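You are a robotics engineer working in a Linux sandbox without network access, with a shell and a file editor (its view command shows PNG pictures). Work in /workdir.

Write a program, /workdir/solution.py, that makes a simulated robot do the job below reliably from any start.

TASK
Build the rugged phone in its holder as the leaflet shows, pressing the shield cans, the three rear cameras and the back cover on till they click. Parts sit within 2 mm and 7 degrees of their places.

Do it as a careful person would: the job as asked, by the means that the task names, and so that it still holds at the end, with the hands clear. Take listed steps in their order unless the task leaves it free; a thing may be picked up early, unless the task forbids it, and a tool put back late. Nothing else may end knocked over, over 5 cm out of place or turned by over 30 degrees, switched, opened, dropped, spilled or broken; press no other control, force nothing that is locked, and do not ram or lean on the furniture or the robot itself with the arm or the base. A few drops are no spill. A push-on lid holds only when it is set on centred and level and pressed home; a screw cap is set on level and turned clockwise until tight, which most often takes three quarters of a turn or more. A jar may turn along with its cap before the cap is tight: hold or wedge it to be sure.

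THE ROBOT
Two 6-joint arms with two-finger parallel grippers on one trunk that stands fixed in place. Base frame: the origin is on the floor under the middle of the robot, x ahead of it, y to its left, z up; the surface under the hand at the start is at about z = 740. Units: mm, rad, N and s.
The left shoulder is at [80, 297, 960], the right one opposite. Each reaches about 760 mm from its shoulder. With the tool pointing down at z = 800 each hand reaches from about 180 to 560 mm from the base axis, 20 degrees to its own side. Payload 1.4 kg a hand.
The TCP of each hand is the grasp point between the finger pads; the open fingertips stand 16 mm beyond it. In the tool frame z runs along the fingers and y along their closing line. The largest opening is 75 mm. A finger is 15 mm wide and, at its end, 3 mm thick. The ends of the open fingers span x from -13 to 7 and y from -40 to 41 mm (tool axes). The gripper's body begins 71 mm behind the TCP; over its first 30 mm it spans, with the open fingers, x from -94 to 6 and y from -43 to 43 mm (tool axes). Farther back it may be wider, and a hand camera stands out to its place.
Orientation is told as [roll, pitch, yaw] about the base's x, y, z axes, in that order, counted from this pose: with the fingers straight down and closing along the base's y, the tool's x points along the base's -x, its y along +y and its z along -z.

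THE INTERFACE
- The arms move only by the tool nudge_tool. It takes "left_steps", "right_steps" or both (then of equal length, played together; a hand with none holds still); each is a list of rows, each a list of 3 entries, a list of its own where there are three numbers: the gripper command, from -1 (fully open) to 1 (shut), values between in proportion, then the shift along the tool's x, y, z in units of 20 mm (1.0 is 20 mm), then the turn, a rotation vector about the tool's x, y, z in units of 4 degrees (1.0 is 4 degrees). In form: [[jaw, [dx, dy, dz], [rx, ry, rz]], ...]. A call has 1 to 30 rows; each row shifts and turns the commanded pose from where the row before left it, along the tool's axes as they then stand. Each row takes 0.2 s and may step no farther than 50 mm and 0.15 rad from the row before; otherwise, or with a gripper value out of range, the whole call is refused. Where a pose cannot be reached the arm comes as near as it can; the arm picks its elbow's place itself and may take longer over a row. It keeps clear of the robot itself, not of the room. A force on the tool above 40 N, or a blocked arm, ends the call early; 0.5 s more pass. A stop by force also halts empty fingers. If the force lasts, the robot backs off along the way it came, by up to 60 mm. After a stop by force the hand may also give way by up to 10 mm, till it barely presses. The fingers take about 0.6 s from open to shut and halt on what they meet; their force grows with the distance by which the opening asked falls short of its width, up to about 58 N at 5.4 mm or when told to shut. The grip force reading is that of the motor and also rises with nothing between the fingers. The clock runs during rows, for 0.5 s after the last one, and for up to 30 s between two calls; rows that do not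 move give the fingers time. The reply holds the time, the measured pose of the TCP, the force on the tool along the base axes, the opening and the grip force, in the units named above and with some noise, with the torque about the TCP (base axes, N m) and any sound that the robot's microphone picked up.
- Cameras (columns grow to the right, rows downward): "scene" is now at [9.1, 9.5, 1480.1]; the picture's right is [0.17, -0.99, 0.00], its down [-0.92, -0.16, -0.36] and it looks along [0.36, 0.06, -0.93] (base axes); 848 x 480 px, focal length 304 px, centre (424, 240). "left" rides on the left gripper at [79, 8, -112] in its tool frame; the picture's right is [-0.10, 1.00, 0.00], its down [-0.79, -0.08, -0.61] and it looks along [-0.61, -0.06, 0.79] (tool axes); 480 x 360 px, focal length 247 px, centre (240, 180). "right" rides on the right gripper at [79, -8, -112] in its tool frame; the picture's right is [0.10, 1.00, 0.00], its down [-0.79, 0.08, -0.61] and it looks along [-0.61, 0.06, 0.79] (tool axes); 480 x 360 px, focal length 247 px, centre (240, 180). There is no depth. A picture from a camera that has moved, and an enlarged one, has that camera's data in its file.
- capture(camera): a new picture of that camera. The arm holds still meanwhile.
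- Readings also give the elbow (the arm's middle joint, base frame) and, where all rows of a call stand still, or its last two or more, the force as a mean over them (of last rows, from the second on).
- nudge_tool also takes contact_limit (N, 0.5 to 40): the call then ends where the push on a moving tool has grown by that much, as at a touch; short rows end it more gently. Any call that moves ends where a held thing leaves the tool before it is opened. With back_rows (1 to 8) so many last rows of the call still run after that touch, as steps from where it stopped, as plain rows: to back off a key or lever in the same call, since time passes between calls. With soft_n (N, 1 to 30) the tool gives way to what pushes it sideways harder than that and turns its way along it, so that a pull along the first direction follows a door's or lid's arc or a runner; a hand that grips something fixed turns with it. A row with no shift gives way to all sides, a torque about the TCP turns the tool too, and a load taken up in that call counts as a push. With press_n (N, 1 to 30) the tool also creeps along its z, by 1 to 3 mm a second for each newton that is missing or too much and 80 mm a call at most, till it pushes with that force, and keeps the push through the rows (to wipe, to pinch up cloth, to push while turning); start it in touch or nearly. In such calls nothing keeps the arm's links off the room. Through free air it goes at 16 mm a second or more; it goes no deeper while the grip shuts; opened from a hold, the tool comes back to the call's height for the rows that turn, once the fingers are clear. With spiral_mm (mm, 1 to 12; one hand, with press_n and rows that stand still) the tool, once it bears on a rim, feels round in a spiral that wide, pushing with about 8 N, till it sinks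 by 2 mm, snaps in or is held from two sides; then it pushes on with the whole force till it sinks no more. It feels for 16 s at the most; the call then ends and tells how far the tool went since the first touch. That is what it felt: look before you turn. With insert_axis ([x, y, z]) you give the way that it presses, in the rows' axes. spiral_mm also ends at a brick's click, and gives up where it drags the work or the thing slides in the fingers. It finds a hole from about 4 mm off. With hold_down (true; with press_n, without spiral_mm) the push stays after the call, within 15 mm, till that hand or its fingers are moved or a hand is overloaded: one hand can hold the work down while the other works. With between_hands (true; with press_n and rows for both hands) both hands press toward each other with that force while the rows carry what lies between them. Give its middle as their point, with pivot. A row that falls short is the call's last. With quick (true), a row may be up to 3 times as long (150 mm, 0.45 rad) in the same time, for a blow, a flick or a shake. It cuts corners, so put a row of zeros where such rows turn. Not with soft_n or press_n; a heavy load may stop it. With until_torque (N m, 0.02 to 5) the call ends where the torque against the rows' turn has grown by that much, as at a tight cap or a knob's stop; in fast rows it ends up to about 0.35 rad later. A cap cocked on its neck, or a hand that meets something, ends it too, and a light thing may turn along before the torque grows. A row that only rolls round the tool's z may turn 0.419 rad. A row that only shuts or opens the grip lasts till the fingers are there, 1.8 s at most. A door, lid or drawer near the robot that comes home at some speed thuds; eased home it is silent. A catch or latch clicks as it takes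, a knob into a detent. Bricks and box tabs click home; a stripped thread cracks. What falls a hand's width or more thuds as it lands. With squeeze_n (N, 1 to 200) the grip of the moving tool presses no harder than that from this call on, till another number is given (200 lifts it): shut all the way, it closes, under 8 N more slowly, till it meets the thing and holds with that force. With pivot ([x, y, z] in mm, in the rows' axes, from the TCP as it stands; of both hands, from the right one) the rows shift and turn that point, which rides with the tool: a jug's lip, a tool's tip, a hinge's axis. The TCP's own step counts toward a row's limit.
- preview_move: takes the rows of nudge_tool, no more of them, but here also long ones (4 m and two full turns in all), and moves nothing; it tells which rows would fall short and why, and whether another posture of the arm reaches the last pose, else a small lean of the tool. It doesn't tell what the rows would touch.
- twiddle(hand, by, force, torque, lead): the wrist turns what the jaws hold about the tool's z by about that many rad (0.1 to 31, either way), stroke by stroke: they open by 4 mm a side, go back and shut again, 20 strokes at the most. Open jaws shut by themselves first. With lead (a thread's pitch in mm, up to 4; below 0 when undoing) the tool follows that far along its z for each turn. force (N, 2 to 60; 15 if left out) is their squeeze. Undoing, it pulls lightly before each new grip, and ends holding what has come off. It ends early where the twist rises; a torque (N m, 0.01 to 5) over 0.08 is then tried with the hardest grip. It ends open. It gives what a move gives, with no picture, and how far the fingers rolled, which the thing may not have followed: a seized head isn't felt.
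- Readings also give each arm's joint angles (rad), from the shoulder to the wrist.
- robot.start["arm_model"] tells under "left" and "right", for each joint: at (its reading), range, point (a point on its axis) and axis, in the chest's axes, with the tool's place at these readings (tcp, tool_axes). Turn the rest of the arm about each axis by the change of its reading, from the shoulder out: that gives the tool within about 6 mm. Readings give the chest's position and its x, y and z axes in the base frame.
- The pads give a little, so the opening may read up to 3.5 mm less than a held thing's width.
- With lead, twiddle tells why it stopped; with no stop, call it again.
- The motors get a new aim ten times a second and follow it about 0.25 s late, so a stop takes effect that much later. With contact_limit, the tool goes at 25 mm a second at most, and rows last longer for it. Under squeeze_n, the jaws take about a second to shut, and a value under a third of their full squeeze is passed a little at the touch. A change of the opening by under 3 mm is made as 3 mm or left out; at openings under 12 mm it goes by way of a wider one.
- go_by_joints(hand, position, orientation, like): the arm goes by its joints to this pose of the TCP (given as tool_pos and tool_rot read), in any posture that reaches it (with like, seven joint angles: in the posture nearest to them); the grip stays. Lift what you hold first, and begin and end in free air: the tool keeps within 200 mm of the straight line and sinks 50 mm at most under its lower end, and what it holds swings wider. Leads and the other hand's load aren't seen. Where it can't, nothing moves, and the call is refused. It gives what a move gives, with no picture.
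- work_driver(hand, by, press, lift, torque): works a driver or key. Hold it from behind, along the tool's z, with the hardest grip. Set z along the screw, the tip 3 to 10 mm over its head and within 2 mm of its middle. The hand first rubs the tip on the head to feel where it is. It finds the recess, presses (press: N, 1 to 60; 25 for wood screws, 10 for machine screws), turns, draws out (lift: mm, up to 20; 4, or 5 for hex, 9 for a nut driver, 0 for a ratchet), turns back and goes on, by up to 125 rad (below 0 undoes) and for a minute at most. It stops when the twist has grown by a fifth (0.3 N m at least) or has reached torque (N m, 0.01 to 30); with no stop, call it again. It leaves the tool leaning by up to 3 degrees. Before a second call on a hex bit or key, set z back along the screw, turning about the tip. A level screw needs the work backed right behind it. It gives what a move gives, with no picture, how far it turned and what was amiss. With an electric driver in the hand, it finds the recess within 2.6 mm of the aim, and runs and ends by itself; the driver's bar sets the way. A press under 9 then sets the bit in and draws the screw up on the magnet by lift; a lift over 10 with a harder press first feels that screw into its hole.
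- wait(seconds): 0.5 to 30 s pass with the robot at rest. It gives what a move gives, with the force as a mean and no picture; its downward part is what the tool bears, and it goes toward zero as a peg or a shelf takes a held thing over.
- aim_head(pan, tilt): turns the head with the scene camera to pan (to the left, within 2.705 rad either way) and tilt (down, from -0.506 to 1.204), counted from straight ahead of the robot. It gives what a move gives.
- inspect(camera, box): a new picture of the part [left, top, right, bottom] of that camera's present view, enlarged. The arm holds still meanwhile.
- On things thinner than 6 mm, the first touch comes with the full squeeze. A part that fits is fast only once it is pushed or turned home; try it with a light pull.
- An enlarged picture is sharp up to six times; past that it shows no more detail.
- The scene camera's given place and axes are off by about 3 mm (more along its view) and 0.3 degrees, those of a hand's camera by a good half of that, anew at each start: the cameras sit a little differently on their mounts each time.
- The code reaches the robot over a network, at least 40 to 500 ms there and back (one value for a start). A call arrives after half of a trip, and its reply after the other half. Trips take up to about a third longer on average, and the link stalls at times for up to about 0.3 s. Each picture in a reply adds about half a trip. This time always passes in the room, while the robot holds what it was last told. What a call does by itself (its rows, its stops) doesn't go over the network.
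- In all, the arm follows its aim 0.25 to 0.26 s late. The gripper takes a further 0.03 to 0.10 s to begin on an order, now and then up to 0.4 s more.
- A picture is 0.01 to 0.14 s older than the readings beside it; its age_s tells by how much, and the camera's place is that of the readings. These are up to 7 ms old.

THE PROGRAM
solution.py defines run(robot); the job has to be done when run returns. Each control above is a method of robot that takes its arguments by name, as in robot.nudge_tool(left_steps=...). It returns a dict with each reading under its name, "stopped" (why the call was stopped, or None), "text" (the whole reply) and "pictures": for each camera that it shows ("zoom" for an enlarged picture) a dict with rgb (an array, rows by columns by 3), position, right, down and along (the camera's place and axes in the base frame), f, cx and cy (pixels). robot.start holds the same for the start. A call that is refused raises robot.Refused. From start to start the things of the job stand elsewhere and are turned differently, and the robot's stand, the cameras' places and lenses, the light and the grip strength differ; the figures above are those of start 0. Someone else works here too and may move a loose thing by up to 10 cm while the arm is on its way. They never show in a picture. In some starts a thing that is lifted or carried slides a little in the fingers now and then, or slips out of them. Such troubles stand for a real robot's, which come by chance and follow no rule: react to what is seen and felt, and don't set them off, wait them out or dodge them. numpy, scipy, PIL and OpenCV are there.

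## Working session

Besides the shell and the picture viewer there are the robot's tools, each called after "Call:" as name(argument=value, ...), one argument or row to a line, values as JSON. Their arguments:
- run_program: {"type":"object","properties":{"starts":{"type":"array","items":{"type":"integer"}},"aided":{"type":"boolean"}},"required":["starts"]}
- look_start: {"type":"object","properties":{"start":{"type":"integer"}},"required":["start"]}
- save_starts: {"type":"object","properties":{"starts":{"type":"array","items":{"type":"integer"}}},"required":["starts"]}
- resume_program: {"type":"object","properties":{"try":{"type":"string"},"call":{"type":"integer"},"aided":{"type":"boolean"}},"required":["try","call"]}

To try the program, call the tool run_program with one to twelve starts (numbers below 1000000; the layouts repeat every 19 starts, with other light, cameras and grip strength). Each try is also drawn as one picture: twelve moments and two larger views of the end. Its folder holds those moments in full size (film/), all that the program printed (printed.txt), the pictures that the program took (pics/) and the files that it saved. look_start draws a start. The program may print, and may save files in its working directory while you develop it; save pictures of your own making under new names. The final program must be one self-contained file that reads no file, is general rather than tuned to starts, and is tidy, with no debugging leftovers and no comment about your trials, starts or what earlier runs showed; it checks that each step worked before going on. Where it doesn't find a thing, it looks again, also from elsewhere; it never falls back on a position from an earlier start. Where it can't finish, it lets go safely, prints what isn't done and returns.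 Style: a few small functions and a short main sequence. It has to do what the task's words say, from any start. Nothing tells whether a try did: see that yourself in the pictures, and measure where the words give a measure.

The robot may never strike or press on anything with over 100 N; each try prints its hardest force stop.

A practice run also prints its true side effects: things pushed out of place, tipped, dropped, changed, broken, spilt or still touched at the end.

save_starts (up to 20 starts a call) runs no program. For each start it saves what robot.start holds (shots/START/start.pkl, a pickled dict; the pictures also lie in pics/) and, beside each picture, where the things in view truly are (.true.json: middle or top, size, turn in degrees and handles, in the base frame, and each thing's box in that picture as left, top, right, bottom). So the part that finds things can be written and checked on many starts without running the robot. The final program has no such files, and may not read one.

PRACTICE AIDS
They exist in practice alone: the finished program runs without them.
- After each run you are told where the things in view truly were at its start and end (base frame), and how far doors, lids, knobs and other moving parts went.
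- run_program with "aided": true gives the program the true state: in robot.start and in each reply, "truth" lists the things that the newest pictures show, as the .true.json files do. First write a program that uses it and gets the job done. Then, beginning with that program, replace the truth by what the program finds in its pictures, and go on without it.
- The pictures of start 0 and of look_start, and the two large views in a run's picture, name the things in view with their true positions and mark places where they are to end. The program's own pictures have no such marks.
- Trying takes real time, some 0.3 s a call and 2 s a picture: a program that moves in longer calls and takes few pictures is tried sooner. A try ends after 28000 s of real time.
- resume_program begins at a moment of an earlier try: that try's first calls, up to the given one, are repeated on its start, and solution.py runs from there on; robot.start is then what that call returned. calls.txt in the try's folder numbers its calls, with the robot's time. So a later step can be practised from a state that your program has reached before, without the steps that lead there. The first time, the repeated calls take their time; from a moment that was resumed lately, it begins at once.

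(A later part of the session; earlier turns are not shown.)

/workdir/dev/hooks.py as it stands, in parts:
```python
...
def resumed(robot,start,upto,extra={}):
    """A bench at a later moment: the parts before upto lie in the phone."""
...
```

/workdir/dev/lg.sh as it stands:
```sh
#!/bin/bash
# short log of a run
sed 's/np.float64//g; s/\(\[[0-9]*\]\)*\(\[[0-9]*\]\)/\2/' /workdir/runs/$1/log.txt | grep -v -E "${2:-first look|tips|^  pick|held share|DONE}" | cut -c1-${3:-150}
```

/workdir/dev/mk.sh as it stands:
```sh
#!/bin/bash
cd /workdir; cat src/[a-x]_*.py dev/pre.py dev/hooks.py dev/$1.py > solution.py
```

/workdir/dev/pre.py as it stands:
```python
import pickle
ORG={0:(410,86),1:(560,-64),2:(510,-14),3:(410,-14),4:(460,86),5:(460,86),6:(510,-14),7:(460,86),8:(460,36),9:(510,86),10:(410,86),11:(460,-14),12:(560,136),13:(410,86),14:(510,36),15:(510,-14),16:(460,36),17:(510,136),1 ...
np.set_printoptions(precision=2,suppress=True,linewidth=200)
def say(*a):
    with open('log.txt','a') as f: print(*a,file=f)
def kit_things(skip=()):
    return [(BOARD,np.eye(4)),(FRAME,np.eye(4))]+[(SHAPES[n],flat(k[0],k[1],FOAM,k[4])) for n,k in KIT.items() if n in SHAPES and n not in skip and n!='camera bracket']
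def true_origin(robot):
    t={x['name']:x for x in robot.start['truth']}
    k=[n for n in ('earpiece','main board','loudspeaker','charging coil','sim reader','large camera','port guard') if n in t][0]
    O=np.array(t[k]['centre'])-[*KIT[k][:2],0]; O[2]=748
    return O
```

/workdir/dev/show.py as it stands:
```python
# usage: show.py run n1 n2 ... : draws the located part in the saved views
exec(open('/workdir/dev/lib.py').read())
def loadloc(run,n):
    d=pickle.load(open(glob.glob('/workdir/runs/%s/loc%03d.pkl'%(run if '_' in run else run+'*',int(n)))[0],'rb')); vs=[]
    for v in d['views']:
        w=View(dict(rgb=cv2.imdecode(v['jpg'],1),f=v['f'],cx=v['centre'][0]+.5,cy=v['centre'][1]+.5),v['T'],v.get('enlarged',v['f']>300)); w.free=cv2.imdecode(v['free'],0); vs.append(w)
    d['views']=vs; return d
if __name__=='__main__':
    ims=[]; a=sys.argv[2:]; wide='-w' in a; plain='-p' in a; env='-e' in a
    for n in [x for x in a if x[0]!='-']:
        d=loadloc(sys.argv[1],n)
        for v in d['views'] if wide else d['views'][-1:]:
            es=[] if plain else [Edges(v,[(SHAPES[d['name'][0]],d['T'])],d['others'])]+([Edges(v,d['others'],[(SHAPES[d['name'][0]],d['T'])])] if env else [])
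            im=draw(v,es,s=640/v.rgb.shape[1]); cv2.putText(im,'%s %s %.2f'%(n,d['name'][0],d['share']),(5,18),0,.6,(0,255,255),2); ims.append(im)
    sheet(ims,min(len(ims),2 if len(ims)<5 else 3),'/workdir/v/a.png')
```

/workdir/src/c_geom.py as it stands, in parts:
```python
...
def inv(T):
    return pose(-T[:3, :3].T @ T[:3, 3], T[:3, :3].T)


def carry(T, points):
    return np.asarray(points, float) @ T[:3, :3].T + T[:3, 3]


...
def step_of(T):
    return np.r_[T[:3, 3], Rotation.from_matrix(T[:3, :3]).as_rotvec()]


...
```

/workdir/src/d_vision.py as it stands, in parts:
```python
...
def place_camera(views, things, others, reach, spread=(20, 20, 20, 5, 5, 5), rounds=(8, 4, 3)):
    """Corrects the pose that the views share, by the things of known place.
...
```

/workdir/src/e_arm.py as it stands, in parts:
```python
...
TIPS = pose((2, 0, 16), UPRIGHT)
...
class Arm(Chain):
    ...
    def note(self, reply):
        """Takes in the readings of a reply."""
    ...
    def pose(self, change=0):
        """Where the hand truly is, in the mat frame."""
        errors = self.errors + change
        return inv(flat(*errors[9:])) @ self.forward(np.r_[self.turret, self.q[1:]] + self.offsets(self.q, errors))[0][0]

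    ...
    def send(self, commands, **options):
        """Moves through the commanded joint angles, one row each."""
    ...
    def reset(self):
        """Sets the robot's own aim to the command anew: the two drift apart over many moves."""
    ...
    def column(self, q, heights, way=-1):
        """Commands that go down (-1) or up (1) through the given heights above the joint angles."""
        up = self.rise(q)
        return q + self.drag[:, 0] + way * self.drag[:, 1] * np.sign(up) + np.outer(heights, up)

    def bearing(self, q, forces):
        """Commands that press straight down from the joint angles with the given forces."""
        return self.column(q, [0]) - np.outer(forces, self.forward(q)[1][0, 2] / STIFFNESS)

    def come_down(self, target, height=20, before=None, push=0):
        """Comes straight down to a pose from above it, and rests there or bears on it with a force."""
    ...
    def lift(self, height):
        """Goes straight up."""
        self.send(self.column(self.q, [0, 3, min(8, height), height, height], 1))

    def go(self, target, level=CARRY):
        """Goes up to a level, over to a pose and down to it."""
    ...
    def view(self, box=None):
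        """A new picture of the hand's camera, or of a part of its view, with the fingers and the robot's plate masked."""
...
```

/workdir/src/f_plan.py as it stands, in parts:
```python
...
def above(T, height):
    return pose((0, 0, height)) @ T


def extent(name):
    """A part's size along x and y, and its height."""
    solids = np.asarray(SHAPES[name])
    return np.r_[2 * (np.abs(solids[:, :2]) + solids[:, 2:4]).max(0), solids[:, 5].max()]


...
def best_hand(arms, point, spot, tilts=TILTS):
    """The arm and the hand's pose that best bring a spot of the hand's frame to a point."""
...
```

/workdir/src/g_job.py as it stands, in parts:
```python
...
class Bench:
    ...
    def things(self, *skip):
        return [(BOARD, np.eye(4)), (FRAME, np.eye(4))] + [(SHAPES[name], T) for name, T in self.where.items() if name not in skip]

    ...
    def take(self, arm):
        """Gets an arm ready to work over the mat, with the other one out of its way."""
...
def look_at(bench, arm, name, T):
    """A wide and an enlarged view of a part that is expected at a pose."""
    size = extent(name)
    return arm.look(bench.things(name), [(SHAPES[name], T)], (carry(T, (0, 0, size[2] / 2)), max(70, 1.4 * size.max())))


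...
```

```bash
cd /workdir && cat runs/031_start14/log.txt | cut -c1-250
```

```text
back cover right 90 30 cost 2.88 [22, 12]  clock 1009.0
first look right 0.8 [  0.01   0.     0.     0.01   0.05   0.02  -0.    -0.     0.   509.88  32.88 747.14   0.11]
tips right 0.012 [-1.9  -1.56  0.1 ]
mount right [-100. -140.   36.] [-1.37 -1.56 -1.33] 0.82
[1]  pick 0 0 share 0.81 0.81 off [ 7.31 -2.5   9.62] [-0.22  0.47 -0.09] dz 12.0
  pick 0 1 share 0.81 0.81 off [-0.33  0.18 -0.26] [0.14 0.06 0.09] dz -0.39
[2]  pick 1 0 share 0.8 0.81 off [-0.34 -0.38 -0.41] [0.42 0.25 0.24] dz -0.53
  pick 1 1 share 0.8 0.81 off [-0.74 -0.38 -0.56] [0.02 0.35 0.15] dz -0.85
  pick 1 2 share 0.8 0.81 off [ 0.35  0.3  -0.08] [-0.11 -0.12  0.2 ] dz 0.11
[3]  pick 2 0 share 0.81 0.81 off [ 0.39  0.44 -0.1 ] [ 0.07 -0.03  0.13] dz 0.11
  gripped 24.0 of 25.5 in hand [-0.85 -0.87  0.03] [-0.19  0.08 -0.14]
[4]    held share 0.74 0.86 [ 0.07  0.03 -0.32] [-0.   0.1 -0.3] free 0.98 [ 1.22  0.28 -1.  ] [0.6 0.3 0.1] width 25.2
    SLID 0.74 0.98 [ 1.22  0.28 -1.  ] [0.6 0.3 0.1]
[5]    held share 0.98 0.88 [ 0.02 -0.05 -0.05] [ 0.1  0.1 -0. ] free 0.98 [ 0.05 -0.05 -0.08] [ 0.1  0.1 -0. ] width 25.0
  down 0 rim 12.0 seen [-0.03  0.29  0.02] [0.4 0.1 0.1] F [3.4 2.1 6.9] snapped False
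[6]  left 0.91 [0.34 0.47 0.18] [ 0.8 -0.3 -0.3]
hand left 0.0 15.000000000000018
first look left 0.86 [ -0.01  -0.01   0.    -0.    -0.03   0.     0.    -0.     0.   511.92  34.18 748.27  -0.01]
tips left 0.058 [-2.1  -0.98  1.73]
mount left [-100.  120.   36.] [-1.18 -0.52 -2.59] 0.84
  press left 4 [-0.92  1.51 -0.13] seen [-0.79  1.17  1.16] 0.83 lag [-16.28   6.32 -20.95] [ 1.55  2.98 -0.53] F [ 1.4 -2.   6.2] False
  press left 8 [-1.25  1.44 -1.02] seen [-0.76  1.18  0.97] 0.84 lag [-29.02  11.29 -32.88] [ 2.64  5.07 -0.87] F [-3.3  0.9  9.7] False
  press left 12 [-1.55  1.62 -1.92] seen [-0.75  1.21  0.71] 0.85 lag [-41.74  17.13 -44.22] [ 3.8   7.39 -1.15] F [ 2.2 -1.4 14.7] False
  press left 16 [-2.37  1.4  -3.1 ] seen [-0.78  1.22  0.68] 0.87 lag [-54.86  22.13 -54.61] [ 5.06  9.54 -1.52] F [-3.6  1.7 15.9] False
  press left 20 [-3.13  1.35 -4.68] seen [-5.77  1.47 -0.2 ] 0.43 lag [-67.55  27.8  -64.32] [ 6.27 11.52 -1.82] F [ 0.4 -0.6 20.8] True
[7]  pressed 0.98 [ 0.64  0.2  -0.72] [-0.   0.3  0. ]
```

```bash
cd /workdir && tail -3 runs/031_start14/calls.txt; cat > dev/e17.py <<'EOF'
def run(robot):
    bench=resumed(robot,14,None)
    name='back cover'
    goal = bench.goal(name)
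    arm, hand = best_hand(bench.arms, carry(goal, (0, 0, extent(name)[2])), (-5, 0, 0))
    bench.take(arm)
    def report(tag):
        p=arm.pose()[:3,3]-hand[:3,3]; lag=step_of(inv(arm.reading)@arm.aim)
        views=[arm.view()]
        sh,_=place_camera(views,bench.things(),(),40)
        say('  press', tag, p, 'seen', (views[0].T@inv(arm.mount))[:3,3]-hand[:3,3], round(sh,2), 'lag',lag[:3],np.degrees(lag[3:]), 'F', arm.force, (arm.command-arm.q))
    for mode in ('bearing','press_n'):
        arm.jaw, arm.snapped = 0, False
        arm.go(above(hand, 10))
        look_at(bench, arm, name, bench.where[name])
        arm.come_down(hand, push=3)
        q = arm.q
        try:
            if mode=='bearing':
                arm.send(arm.bearing(q, [4,8,12,16,18]))
                for force in (20, 23, 26, 29, 32, 35, 38, 41):
                    arm.send(arm.bearing(q, [force - 2, force-1, force, force]))
                    report(force)
                arm.send(arm.bearing(q, [30, 20, 10, 0]))
            else:
                down=(arm.reading@inv(TIPS))[:3,:3].T@[0,0,-1]
                for f in (15,30,30):
                    arm.note(robot.nudge_tool(left_steps=[[1,[0,0,0],[0,0,0]]]*20,press_n=f,hold_down=True))
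                    say(arm.reply['text'])
                    report(('n',f))
                arm.aim, arm.command = arm.reading, arm.q
        except (Stopped,robot.Refused) as why:
            say('  stopped', why, arm.snapped, arm.reply['text'])
            report('after')
        arm.lift(14)
        report('lifted')
EOF
dev/mk.sh e17
```

```text
732 1121.7 s nudge_tool
733 1121.8 s capture
734 1122.4 s inspect
```

Call:
resume_program(
  try="031_start14",
  call=734,
  aided=true,
)

```text
start 14: the program ran to its end; ended at 1204 s after 55 calls; force stops 0; side effects: rp cover is still touched; picture: runs/032_start14/film.png
truly, at the start (base frame, mm): earpiece middle [553.0, 261.0, 759.0], turned 0.0 degrees; selfie camera middle [553.0, 311.0, 759.0], turned -90.0 degrees; headphone socket middle [553.0, 358.0, 759.0], turned -90.0 degrees; loudspeaker middle [553.0, -219.0, 759.0], turned -90.0 degrees; vibration motor middle [553.0, -279.0, 759.0], turned -90.0 degrees; sim reader middle [488.0, -219.0, 759.0], turned 0.0 degrees; antenna strip middle [498.0, -279.0, 759.0], turned -90.0 degrees; antenna strip middle [453.0, -279.0, 759.0], turned -90.0 degrees; main board middle [513.0, 196.0, 758.0], turned -90.0 degrees; camera bracket middle [464.0, 213.0, 756.0], turned 73.0 degrees; charge port board middle [383.0, -219.0, 758.0], turned -90.0 degrees; port guard middle [383.0, -279.0, 759.0], turned -90.0 degrees; flat battery middle [523.0, -132.0, 760.0], turned -90.0 degrees; charging coil middle [388.0, -134.0, 758.0], turned -90.0 degrees; long shield can middle [483.0, 261.0, 758.0], turned -90.0 degrees; short shield can middle [483.0, 311.0, 758.0], turned 0.0 degrees
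truly, at the end (base frame, mm): rugged back cover middle [511.0, 35.0, 775.0], turned -90.0 degrees; rugged phone frame middle [511.0, 35.0, 767.0], turned -90.0 degrees; phone job board middle [448.0, 36.0, 751.0], turned -90.0 degrees; rugged phone leaflet middle [781.0, 11.0, 873.0], turned -103.0 degrees
```

```bash
cd /workdir && cat runs/032_start14/log.txt | cut -c1-350 | grep -v -E '^(right_|chest|head|left_(joint|elbow|grip|width|wrist))'
```

```text
first look left 0.87 [ -0.02  -0.01   0.01  -0.    -0.03   0.     0.    -0.    -0.   512.62  33.07 748.31   0.  ]
tips left 0.092 [-3.44  1.96  1.7 ]
mount left [-100.  120.   36.] [ 1.61 -1.8  -3.56] 0.84
  press 20 [-3.22  3.64 -4.52] seen [-1.39  3.27 -0.04] 0.95 lag [-68.23  28.23 -64.63] [ 6.18 11.54 -1.92] F [ 0.3  0.  21.5] [-0.    0.13  0.07  0.03 -0.   -0.  ]
  press 23 [-5.43  3.84 -6.27] seen [-1.39  3.24 -0.08] 0.95 lag [-75.86  32.1  -71.65] [ 7.16 12.7  -2.09] F [-0.1  1.  23.7] [-0.    0.15  0.07  0.03  0.   -0.  ]
  press 26 [-6.07  4.14 -7.27] seen [-1.38  3.26 -0.15] 0.95 lag [-85.26  36.41 -78.6 ] [ 7.92 14.21 -2.19] F [ 0.2 -0.4 27. ] [-0.    0.17  0.09  0.03 -0.   -0.  ]
  press 29 [ -7.56   5.27 -12.44] seen [-1.39  3.21  0.13] 0.95 lag [-92.79  39.28 -81.85] [ 8.61 15.36 -2.38] F [-0.9  1.4 28.3] [ 0.    0.18  0.1   0.04 -0.   -0.  ]
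  press 32 [-2.22  2.31 -0.59] seen [-1.38  3.2   0.26] 0.95 lag [-113.34   49.07  -95.83] [10.22 18.46 -2.83] F [ 1.5 -0.9  5.1] [-0.    0.21  0.12  0.04 -0.   -0.  ]
  press 35 [-2.51  2.38 -1.49] seen [-1.39  3.2   0.16] 0.96 lag [-123.66   53.14 -101.7 ] [10.97 19.9  -3.03] F [-2.   1.8  7.4] [ 0.    0.22  0.14  0.03 -0.   -0.  ]
  press 38 [-2.67  2.5  -2.29] seen [-1.38  3.19  0.02] 0.96 lag [-133.87   58.08 -107.24] [11.72 21.46 -3.24] F [ 0.9 -1.  12.6] [ 0.    0.24  0.16  0.03 -0.01 -0.  ]
  press 41 [-3.11  2.37 -2.77] seen [-1.39  3.19 -0.01] 0.95 lag [-144.15   63.08 -112.7 ] [12.65 22.96 -3.4 ] F [-1.6  0.2 13.2] [ 0.    0.25  0.18  0.03 -0.   -0.  ]
  press lifted [ 45.27 -17.36 245.63] seen [ 45.27 -17.36 245.63] 0.0 lag [-89.27  32.62 -76.46] [ 8.55 14.38 -3.  ] F [ 1.2 -1.2 -0.3] [ 0.01  0.28 -0.14  0.16  0.01  0.01]
clock: 1191.2
left_tool_pos: [513.6, 33.3, 802.6]
left_tool_rot: [0.016, -0.258, -0.021]
left_force: [-8.1, 3.2, 14.5]
left_mean force: [-6.67, 3.06, 12.2]
left_still pressing with: 15
left joints allow a turn about the tool's z of: [2.618, -1.571]
  press ('n', 15) [ 0.78 -0.29 -2.79] seen [ 0.36 -0.75  0.06] 0.93 lag [-14.18   6.06 -15.25] [1.31 1.52 0.18] F [-8.1  3.2 14.5] [ 0.   -0.    0.08 -0.04  0.01  0.01]
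clock: 1196.5
left_tool_pos: [514.7, 33.1, 799.7]
left_tool_rot: [0.01, -0.221, -0.033]
left_force: [-11.7, 4.6, 27.8]
left_mean force: [-10.64, 4.53, 25.1]
left_still pressing with: 30
left joints allow a turn about the tool's z of: [2.618, -1.571]
  press ('n', 30) [ 1.45 -0.67 -5.59] seen [ 0.48 -0.93 -0.31] 0.94 lag [-13.54   6.34 -12.71] [ 1.8  -0.59  0.91] F [-11.7   4.6  27.8] [ 0.01 -0.08  0.21 -0.13  0.03  0.03]
clock: 1201.8
left_tool_pos: [514.8, 33.1, 799.5]
left_tool_rot: [0.011, -0.217, -0.035]
left_force: [-10.6, 5.1, 29.8]
left_mean force: [-10.77, 4.41, 29.34]
left_still pressing with: 30
left joints allow a turn about the tool's z of: [2.618, -1.571]
  press ('n', 30) [ 1.51 -0.67 -5.78] seen [ 0.52 -0.97 -0.41] 0.93 lag [-13.49   6.29 -12.55] [ 1.77 -0.81  1.03] F [-10.6   5.1  29.8] [ 0.01 -0.09  0.23 -0.14  0.04  0.03]
  press lifted [ 2.89  1.62 -4.48] seen [ 0.47 -1.01 -0.22] 0.95 lag [ 6.96 -1.71 20.54] [ 0.69 -0.94  0.22] F [-4.6  2.9 24.7] [ 0.01  0.   -0.09  0.08  0.02  0.01]
```

```bash
cd /workdir && python3 - <<'EOF'
s=open('dev/e17.py').read()
s=s.replace("for force in (20, 23, 26, 29, 32, 35, 38, 41):","for force in (26, 28, 30, 32):").replace("[4,8,12,16,18]","[4,8,12,16,20,24]")
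s=s.replace("                    report(force)\n","                    say(arm.reply['text']); report(force)\n")
s=s.replace("                arm.send(arm.bearing(q, [30, 20, 10, 0]))","                arm.command=arm.column(q,[3],1)[0]; arm.reset(); say(arm.reply['text']); report('reset')")
s=s.replace("press_n=f,hold_down=True","press_n=f,insert_axis=list(down)").replace("(15,30,30)","(12,20,30)").replace("]]]*20","]]]*10")
s=s.replace("                arm.aim, arm.command = arm.reading, arm.q","                arm.command=arm.column(q,[3],1)[0]; arm.reset(); say(arm.reply['text']); report('reset')")
open('dev/e17.py','w').write(s)
EOF
dev/mk.sh e17
```

```text
(no output)
```

Call:
resume_program(
  try="031_start14",
  call=734,
  aided=true,
)

```text
start 14: the program ran to its end; ended at 1186 s after 46 calls; force stops 0; side effects: none; picture: runs/033_start14/film.png
truly, at the start (base frame, mm): earpiece middle [553.0, 261.0, 759.0], turned 0.0 degrees; selfie camera middle [553.0, 311.0, 759.0], turned -90.0 degrees; headphone socket middle [553.0, 358.0, 759.0], turned -90.0 degrees; loudspeaker middle [553.0, -219.0, 759.0], turned -90.0 degrees; vibration motor middle [553.0, -279.0, 759.0], turned -90.0 degrees; sim reader middle [488.0, -219.0, 759.0], turned 0.0 degrees; antenna strip middle [498.0, -279.0, 759.0], turned -90.0 degrees; antenna strip middle [453.0, -279.0, 759.0], turned -90.0 degrees; main board middle [513.0, 196.0, 758.0], turned -90.0 degrees; camera bracket middle [464.0, 213.0, 756.0], turned 73.0 degrees; charge port board middle [383.0, -219.0, 758.0], turned -90.0 degrees; port guard middle [383.0, -279.0, 759.0], turned -90.0 degrees; flat battery middle [523.0, -132.0, 760.0], turned -90.0 degrees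; charging coil middle [388.0, -134.0, 758.0], turned -90.0 degrees; long shield can middle [483.0, 261.0, 758.0], turned -90.0 degrees; short shield can middle [483.0, 311.0, 758.0], turned 0.0 degrees
truly, at the end (base frame, mm): rugged back cover middle [511.0, 36.0, 775.0], turned -90.0 degrees; rugged phone frame middle [511.0, 36.0, 767.0], turned -90.0 degrees; phone job board middle [448.0, 36.0, 752.0], turned -90.0 degrees; rugged phone leaflet middle [781.0, 11.0, 873.0], turned -103.0 degrees
```

```bash
cd /workdir && cat runs/033_start14/log.txt | cut -c1-350 | grep -v -E '^(right_|chest|head|left_(joint|elbow|grip|width|wrist|tool)|left joints)'
```

```text
first look left 0.88 [ -0.01  -0.01   0.01  -0.    -0.03   0.     0.    -0.    -0.   512.49  33.25 748.3    0.  ]
tips left 0.096 [-3.45  1.74  1.37]
mount left [-100.  120.   36.] [ 1.4  -2.   -3.29] 0.84
clock: 1156.6
left_force: [-1.5, 0.6, 26.0]
  press 26 [-3.47  0.64 -7.98] seen [ 1.18 -0.69 -0.08] 0.93 lag [-90.32  38.66 -77.87] [ 8.15 15.03 -2.34] F [-1.5  0.6 26. ] [-0.    0.17  0.09  0.04 -0.   -0.  ]
clock: 1158.7
left_force: [1.2, -1.1, 29.1]
  press 28 [ -4.41   0.81 -10.84] seen [ 1.17 -0.69 -0.1 ] 0.93 lag [-95.42  41.89 -80.64] [ 8.8  15.71 -2.51] F [ 1.2 -1.1 29.1] [-0.    0.17  0.1   0.04 -0.   -0.  ]
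  stopped stopped in row 4 (left hand): the arm was blocked (hand on something outside); the commanded pose is now the measured one False clock: 1160.9
left_force: [2.5, -1.2, 7.1]
stops so far: 1
stopped in row 4 (left hand): the arm was blocked (hand on something outside); the commanded pose is now the measured one
  press after [-0.08 -2.3  -1.5 ] seen [ 1.16 -0.74  0.24] 0.94 lag [0. 0. 0.] [0. 0. 0.] F [ 2.5 -1.2  7.1] [0. 0. 0. 0. 0. 0.]
  press lifted [-1.99  1.22  6.72] seen [-2.7   0.66  6.84] 0.94 lag [ 9.42 -3.05 12.53] [-0.48 -2.14  0.31] F [ 4.5 -2.8 -0.3] [ 0.   -0.03 -0.   -0.01  0.01  0.  ]
clock: 1175.2
left_force: [2.6, -1.8, 12.6]
left_mean force: [0.48, -1.01, 9.9]
stops so far: 1
  press ('n', 12) [ 0.71 -0.1  -1.83] seen [ 0.53 -0.22  0.22] 0.93 lag [-13.55   5.54 -16.03] [ 1.28  2.51 -0.62] F [ 2.6 -1.8 12.6] [-0.    0.04  0.    0.01 -0.   -0.  ]
clock: 1178.5
left_force: [-1.4, 1.2, 18.2]
left_mean force: [-0.43, -0.32, 16.52]
stops so far: 1
  press ('n', 20) [ 0.63 -0.02 -3.22] seen [ 0.57 -0.26  0.14] 0.91 lag [-13.01   5.98 -14.67] [ 1.53  2.91 -0.51] F [-1.4  1.2 18.2] [-0.    0.05 -0.03  0.04 -0.   -0.  ]
clock: 1181.8
left_force: [-5.7, 1.8, 26.0]
left_mean force: [-3.65, 1.67, 24.29]
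stops so far: 1
  press ('n', 30) [ 0.89 -0.16 -4.93] seen [ 0.57 -0.32  0.1 ] 0.9 lag [-12.82   6.19 -12.94] [ 1.66  3.03 -0.24] F [-5.7  1.8 26. ] [-0.    0.05 -0.04  0.05 -0.    0.  ]
clock: 1183.4
left_force: [-1.0, 1.3, -0.1]
stops so far: 1
  press reset [-1.4   3.51  7.57] seen [-1.88  3.49  7.62] 0.94 lag [ 7.12 -4.55  2.31] [-0.58 -1.57  0.18] F [-1.   1.3 -0.1] [ 0.   -0.   -0.01 -0.02  0.01  0.  ]
  press lifted [-0.19  3.12 19.73] seen [-1.11  2.9  19.05] 0.93 lag [ 5.1  -1.39 10.07] [-0.01 -0.99  0.29] F [ 3.1 -2.4 -0.4] [ 0.   -0.01 -0.02  0.02  0.01  0.01]
```

```bash
cd /workdir && for r in 029_start14 029_start3; do dev/lg.sh $r 'first look|tips|^  pick|\]  pick|DONE|mount|search' 140 | grep -E "^[a-z]|left 0|pressed|down [1-9]|SLID|FAIL|press " | sed 's/cost.*//' | tr -s ' ' | awk '{printf "%s%s", ($0 ~ /^[a-z]/ ? "\n" : " | "), $0}' | sed 's/press left \([0-9]*\) \[[^]]*\] F \[[^]]*\]/p\1/g; s/press right \([0-9]*\) \[[^]]*\] F \[[^]]*\]/p\1/g' | cut -c1-260; done
```

```text
clearing camera bracket
camera bracket left 180 5  | [20] left 0.72 [-0.32 1.98 0.23] [0.8 0.5 0.1]
main board left 0 10  | [26] left 0.78 [-0.87 0.4 0.46] [0. 0.1 0.1]
headphone socket left 270 5  | [32] left 0.89 [ 0.04 -0.08 0.04] [-1.5 -0.5 0.2]
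earpiece left 270 10  | [39] left 0.56 [-0.88 0.15 -0.12] [-0.9 -0.3 0.6]
selfie camera left 270 10  |  down 1 rim 4.0 seen [-0.45 0.29 1.87] [-0. 0.1 0.1] F [ 0.5 -0.4 7.6] snapped False |  down 2 rim 4.0 seen [-0.43 0.1 1.66] [-0.3 0.1 0.1] F [ 2.8 -1.4 7.4] snapped False |  down 3 rim 4.0 seen [-0.62 0.08 1.57] [-0.1 0. 0.3] F [ 
long shield can left 0 5  | [57] left 0.84 [1.28 0.23 1.01] [ 1. -1.2 0.2] |  p8 False |  p12 True | [58] pressed 0.95 [1.1 0.05 0.17] [ 1.1 -0.8 0.1]
short shield can left 0 15  | [64] left 0.8 [0.73 0.03 1.04] [-1. -1.5 -0.1] |  p8 False |  p12 True | [65] pressed 0.74 [0.72 0. 0.13] [ 1.3 -1.3 0.4]
large camera left 0 5  | [71] left 0.81 [ 0.47 -0.37 0.95] [ 0.8 -0.2 0.4] |  p8 False |  p12 True | [72] pressed 0.85 [ 0.18 -0.69 0.07] [0.7 0.1 0.5]
medium camera left 270 5  | [79] left 0.8 [ 0.35 -0.73 -0.82] [ 0.2 -0.1 0.1]
small camera left 270 15  | [85] left 0.71 [ 0.82 -0.69 0.69] [-1.6 -0.1 -1.6] |  p8 True | [86] pressed 0.74 [0.58 0.05 0.08] [ 0.3 -0.1 -1. ]
camera bracket left 0 10  | [93] left 0.63 [0.65 0.49 0.44] [-0.2 0.9 -0.1]
loudspeaker right 90 10  | [100] left 0.73 [ 0.37 0.86 -0.25] [-0. -0.4 -0.6]
vibration motor right 0 15  | [106] left 0.86 [0.36 0.37 0.12] [-0.2 -0.9 -0.1]
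sim reader right 0 20  | [112] left 0.72 [-0.32 0.32 0.27] [-0.7 -1.1 -0.6]
charge port board right 90 15  | [119] left 0.57 [0.28 0.78 0.08] [ 1. 0.6 -0.2]
port guard right 0 15  | [125] left 0.99 [-0.56 -0.09 0.43] [ 0.4 -0.3 0.1]
far antenna strip right 0 35  | [132] left 0.99 [ 0.52 0.61 -0.11] [-0.5 -1.8 -0.5]
near antenna strip right 90 10  | [139] left 0.67 [ 0.19 0.49 -0.36] [ 0.2 -0.5 -0.2]
battery right 90 25  | [145] left 0.86 [0.35 0.13 0.14] [ 0.6 -0.1 -0.2]
charging coil left 270 20  | [151] left 0.83 [0.46 0.24 0.51] [ 0.1 0.4 -0.1]
back cover right 90 30  |  SLID 0.87 [ 1.9 0.26 -1.07] [ 0. -0.3 0.1] | [157] left 0.9 [3.4 0.38 0.13] [ 0.3 2. -0.1] |  p8 False |  p12 False |  p16 False |  p20 False |  p24 False |  p28 False | [158] pressed 0.47 [1. 0.85 0.26] [ 0.3 -2.4 -1.2]

main board left 0 5  | [20] left 0.75 [-0.1 -0.25 0.65] [ 0.1 0.2 -0.1]
headphone socket left 270 5  | [27] left 0.85 [ 0.04 -0.2 -0.12] [-1.7 -0. -0.3]
earpiece left 270 5  | [33] left 0.58 [-0.21 0.27 -0.26] [-1.4 0.2 -0.4]
selfie camera left 270 5  | [39] left 0.24 [-0.01 0.1 1.05] [-1.1 0.4 0.4]
long shield can left 0 5  | [45] left 0.69 [ 0.52 -0.11 0.58] [ 0.1 -1.5 -0.7] |  p8 False |  p12 True | [46] pressed 0.8 [0.22 0.73 0.03] [-0.2 -0.8 -0.7]
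short shield can left 0 5  | [52] left 0.18 [ 0.01 -0.2 0.71] [-0.2 0.4 -0. ] |  p8 True | [53] pressed 0.65 [0.08 0.64 0.01] [-0.3 -0.8 -0.9]
large camera left 0 5  | [59] left 0.82 [0.43 0.01 1.09] [ 1.1 0.4 -0.2] |  p8 False |  p12 True | [60] pressed 0.85 [ 0.17 -0.01 0.02] [ 0.1 0.3 -0.5]
medium camera left 270 5  | [66] left 0.83 [ 0.17 -0.62 0.85] [-0.3 -1. 0.4] |  p8 True | [67] pressed 0.88 [0.15 0.07 0.03] [0.7 0.1 0.2]
small camera left 270 5  | [73] left 0.79 [ 0.19 -0.25 1.19] [ 0.8 -0.8 -0.4] |  p8 False |  p12 True | [74] pressed 0.87 [0.31 0.07 0.05] [ 0.8 -0.3 0.5]
camera bracket left 180 5  | FAILED camera bracket the hand camera finds no bearings [('left', 56.9, False), ('right', 75.0, False)]
camera bracket left 180 5  | FAILED camera bracket the hand camera finds no bearings [('left', 57.0, False), ('right', 75.0, False)]
camera bracket left 180 5  | FAILED camera bracket the hand camera finds no bearings [('left', 57.3, False), ('right', 75.0, False)]
```

```bash
cd /workdir && grep -n -A22 "^selfie" runs/029_start14/log.txt | cut -c1-170; grep -A14 "^selfie" runs/029_start3/log.txt | cut -c1-170; python3 dev/show.py 029_start14 41 43 44 45 50 51; cp v/a.png v/b.png; python3 dev/show.py 029_start3 35 37 38 39 52 53
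```

```text
60:selfie camera left 270 10 cost 0.37 [22, 12]  clock 246.0
61-[40]  pick 0 0 share 0.88 0.7 off [ 3.48  2.48 18.54] [ 0.69 -0.1  -0.07] dz 18.87
62-  pick 0 1 share 0.88 0.7 off [-0.39 -0.04  0.08] [-0.07  0.02  0.13] dz 0.01
63-[41]  pick 1 0 share 0.8 0.66 off [-0.18  0.12 -0.18] [-0.07  0.02  0.04] dz -0.21
64-[42]  gripped 11.0 of 12 share 0.51 in hand [-0.09 -0.36  0.27] [ 0.3 -0.1  0.2]
65-[43]    held share 0.42 0.65 slid [ 0.04 -0.04  0.02] [ 0.1 -0.1 -0.2] width 10.8
66-[44]    held share 0.0 0.63 slid [-0.01 -0.    0.  ] [-0.  -0.1 -0. ] width 10.8
67-  down 0 rim 4.0 seen [-0.17  0.12  2.16] [-0.4 -0.   0.2] F [-1.9  0.5  5.4] snapped False
68-[45]    held share 0.26 0.65 slid [ 0.01 -0.3   0.16] [-0.1 -0.  -0. ] width 10.8
69-  down 1 rim 4.0 seen [-0.45  0.29  1.87] [-0.   0.1  0.1] F [ 0.5 -0.4  7.6] snapped False
70-[46]    held share 0.27 0.63 slid [-0.01 -0.28  0.15] [-0.1 -0.1 -0.1] width 10.8
71-  down 2 rim 4.0 seen [-0.43  0.1   1.66] [-0.3  0.1  0.1] F [ 2.8 -1.4  7.4] snapped False
72-[47]    held share 0.26 0.65 slid [-0.02 -0.48  0.27] [-0.1 -0.1 -0.1] width 10.8
73-  down 3 rim 4.0 seen [-0.62  0.08  1.57] [-0.1  0.   0.3] F [ 1.5 -0.8  5.7] snapped False
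74-[48]    held share 0.29 0.63 slid [-0.   -0.4   0.22] [-0.1 -0.  -0. ] width 10.8
75-  down 4 rim 4.0 seen [-0.17  0.06  1.48] [-0.2  0.1  0.1] F [-3.7  1.7  5.6] snapped False
76-[49]    held share 0.35 0.64 slid [-0.03  0.29 -0.13] [-0.3 -0.2 -0.2] width 10.8
77-  down 5 rim 4.0 seen [-1.19  3.13  2.55] [0.  0.1 0.1] F [-4.3  1.8  7.4] snapped False
78-[50]    held share 0.28 0.64 slid [-0.01 -0.34  0.19] [-0.1 -0.1 -0.1] width 10.8
79-  down 6 rim 4.0 seen [ 0.17 -0.36  1.1 ] [-0.   0.1  0.2] F [-2.8  1.   6.3] snapped False
80-[51]  left 0.35 [ 0.19 -0.66  1.14] [-0.1  0.2  0.1]
81-DONE selfie camera 349
82-long shield can left 0 5 cost 0.2 [22, 12]  clock 307.0
selfie camera left 270 5 cost 0.2 [22, 12]  clock 272.4
[34]  pick 0 0 share 0.87 0.66 off [ 2.39  1.11 14.53] [ 0.16 -0.23  0.15] dz 14.68
  pick 0 1 share 0.87 0.66 off [ 0.63 -0.56  0.16] [-0.18 -0.18 -0.08] dz 0.21
[35]  pick 1 0 share 0.76 0.65 off [ 0.06 -0.47 -0.18] [-0.22 -0.19  0.2 ] dz -0.18
[36]  gripped 10.9 of 12 share 0.6 in hand [ 0.05 -0.14  0.1 ] [ 0.5 -0.2 -0.5]
[37]    held share 0.52 0.69 slid [-0.01 -0.07 -0.  ] [0.4 0.1 0.1] width 10.9
[38]    held share 0.24 0.69 slid [-0.01  0.28 -0.1 ] [-0.3  0.1  0.2] width 10.9
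  down 0 rim 2.5 seen [0.12 0.1  1.05] [-1.1  0.1  0.2] F [-1.  -0.2  5.6] snapped False
[39]  left 0.24 [-0.01  0.1   1.05] [-1.1  0.4  0.4]
DONE selfie camera 308
long shield can left 0 5 cost 0.2 [22, 12]  clock 315.0
[40]  pick 0 0 share 0.7 0.75 off [ 3.39 -0.55 13.71] [-0.28 -0.04 -0.26] dz 13.96
  pick 0 1 share 0.7 0.75 off [ 1.75 -0.19  0.4 ] [-0.13  0.03  0.03] dz 0.56
  pick 0 2 share 0.7 0.75 off [0.86 0.31 0.09] [ 0.15 -0.04  0.03] dz 0.17
[41]  pick 1 0 share 0.67 0.74 off [ 1.11  0.73 -0.09] [0.16 0.2  0.47] dz 0.01
```

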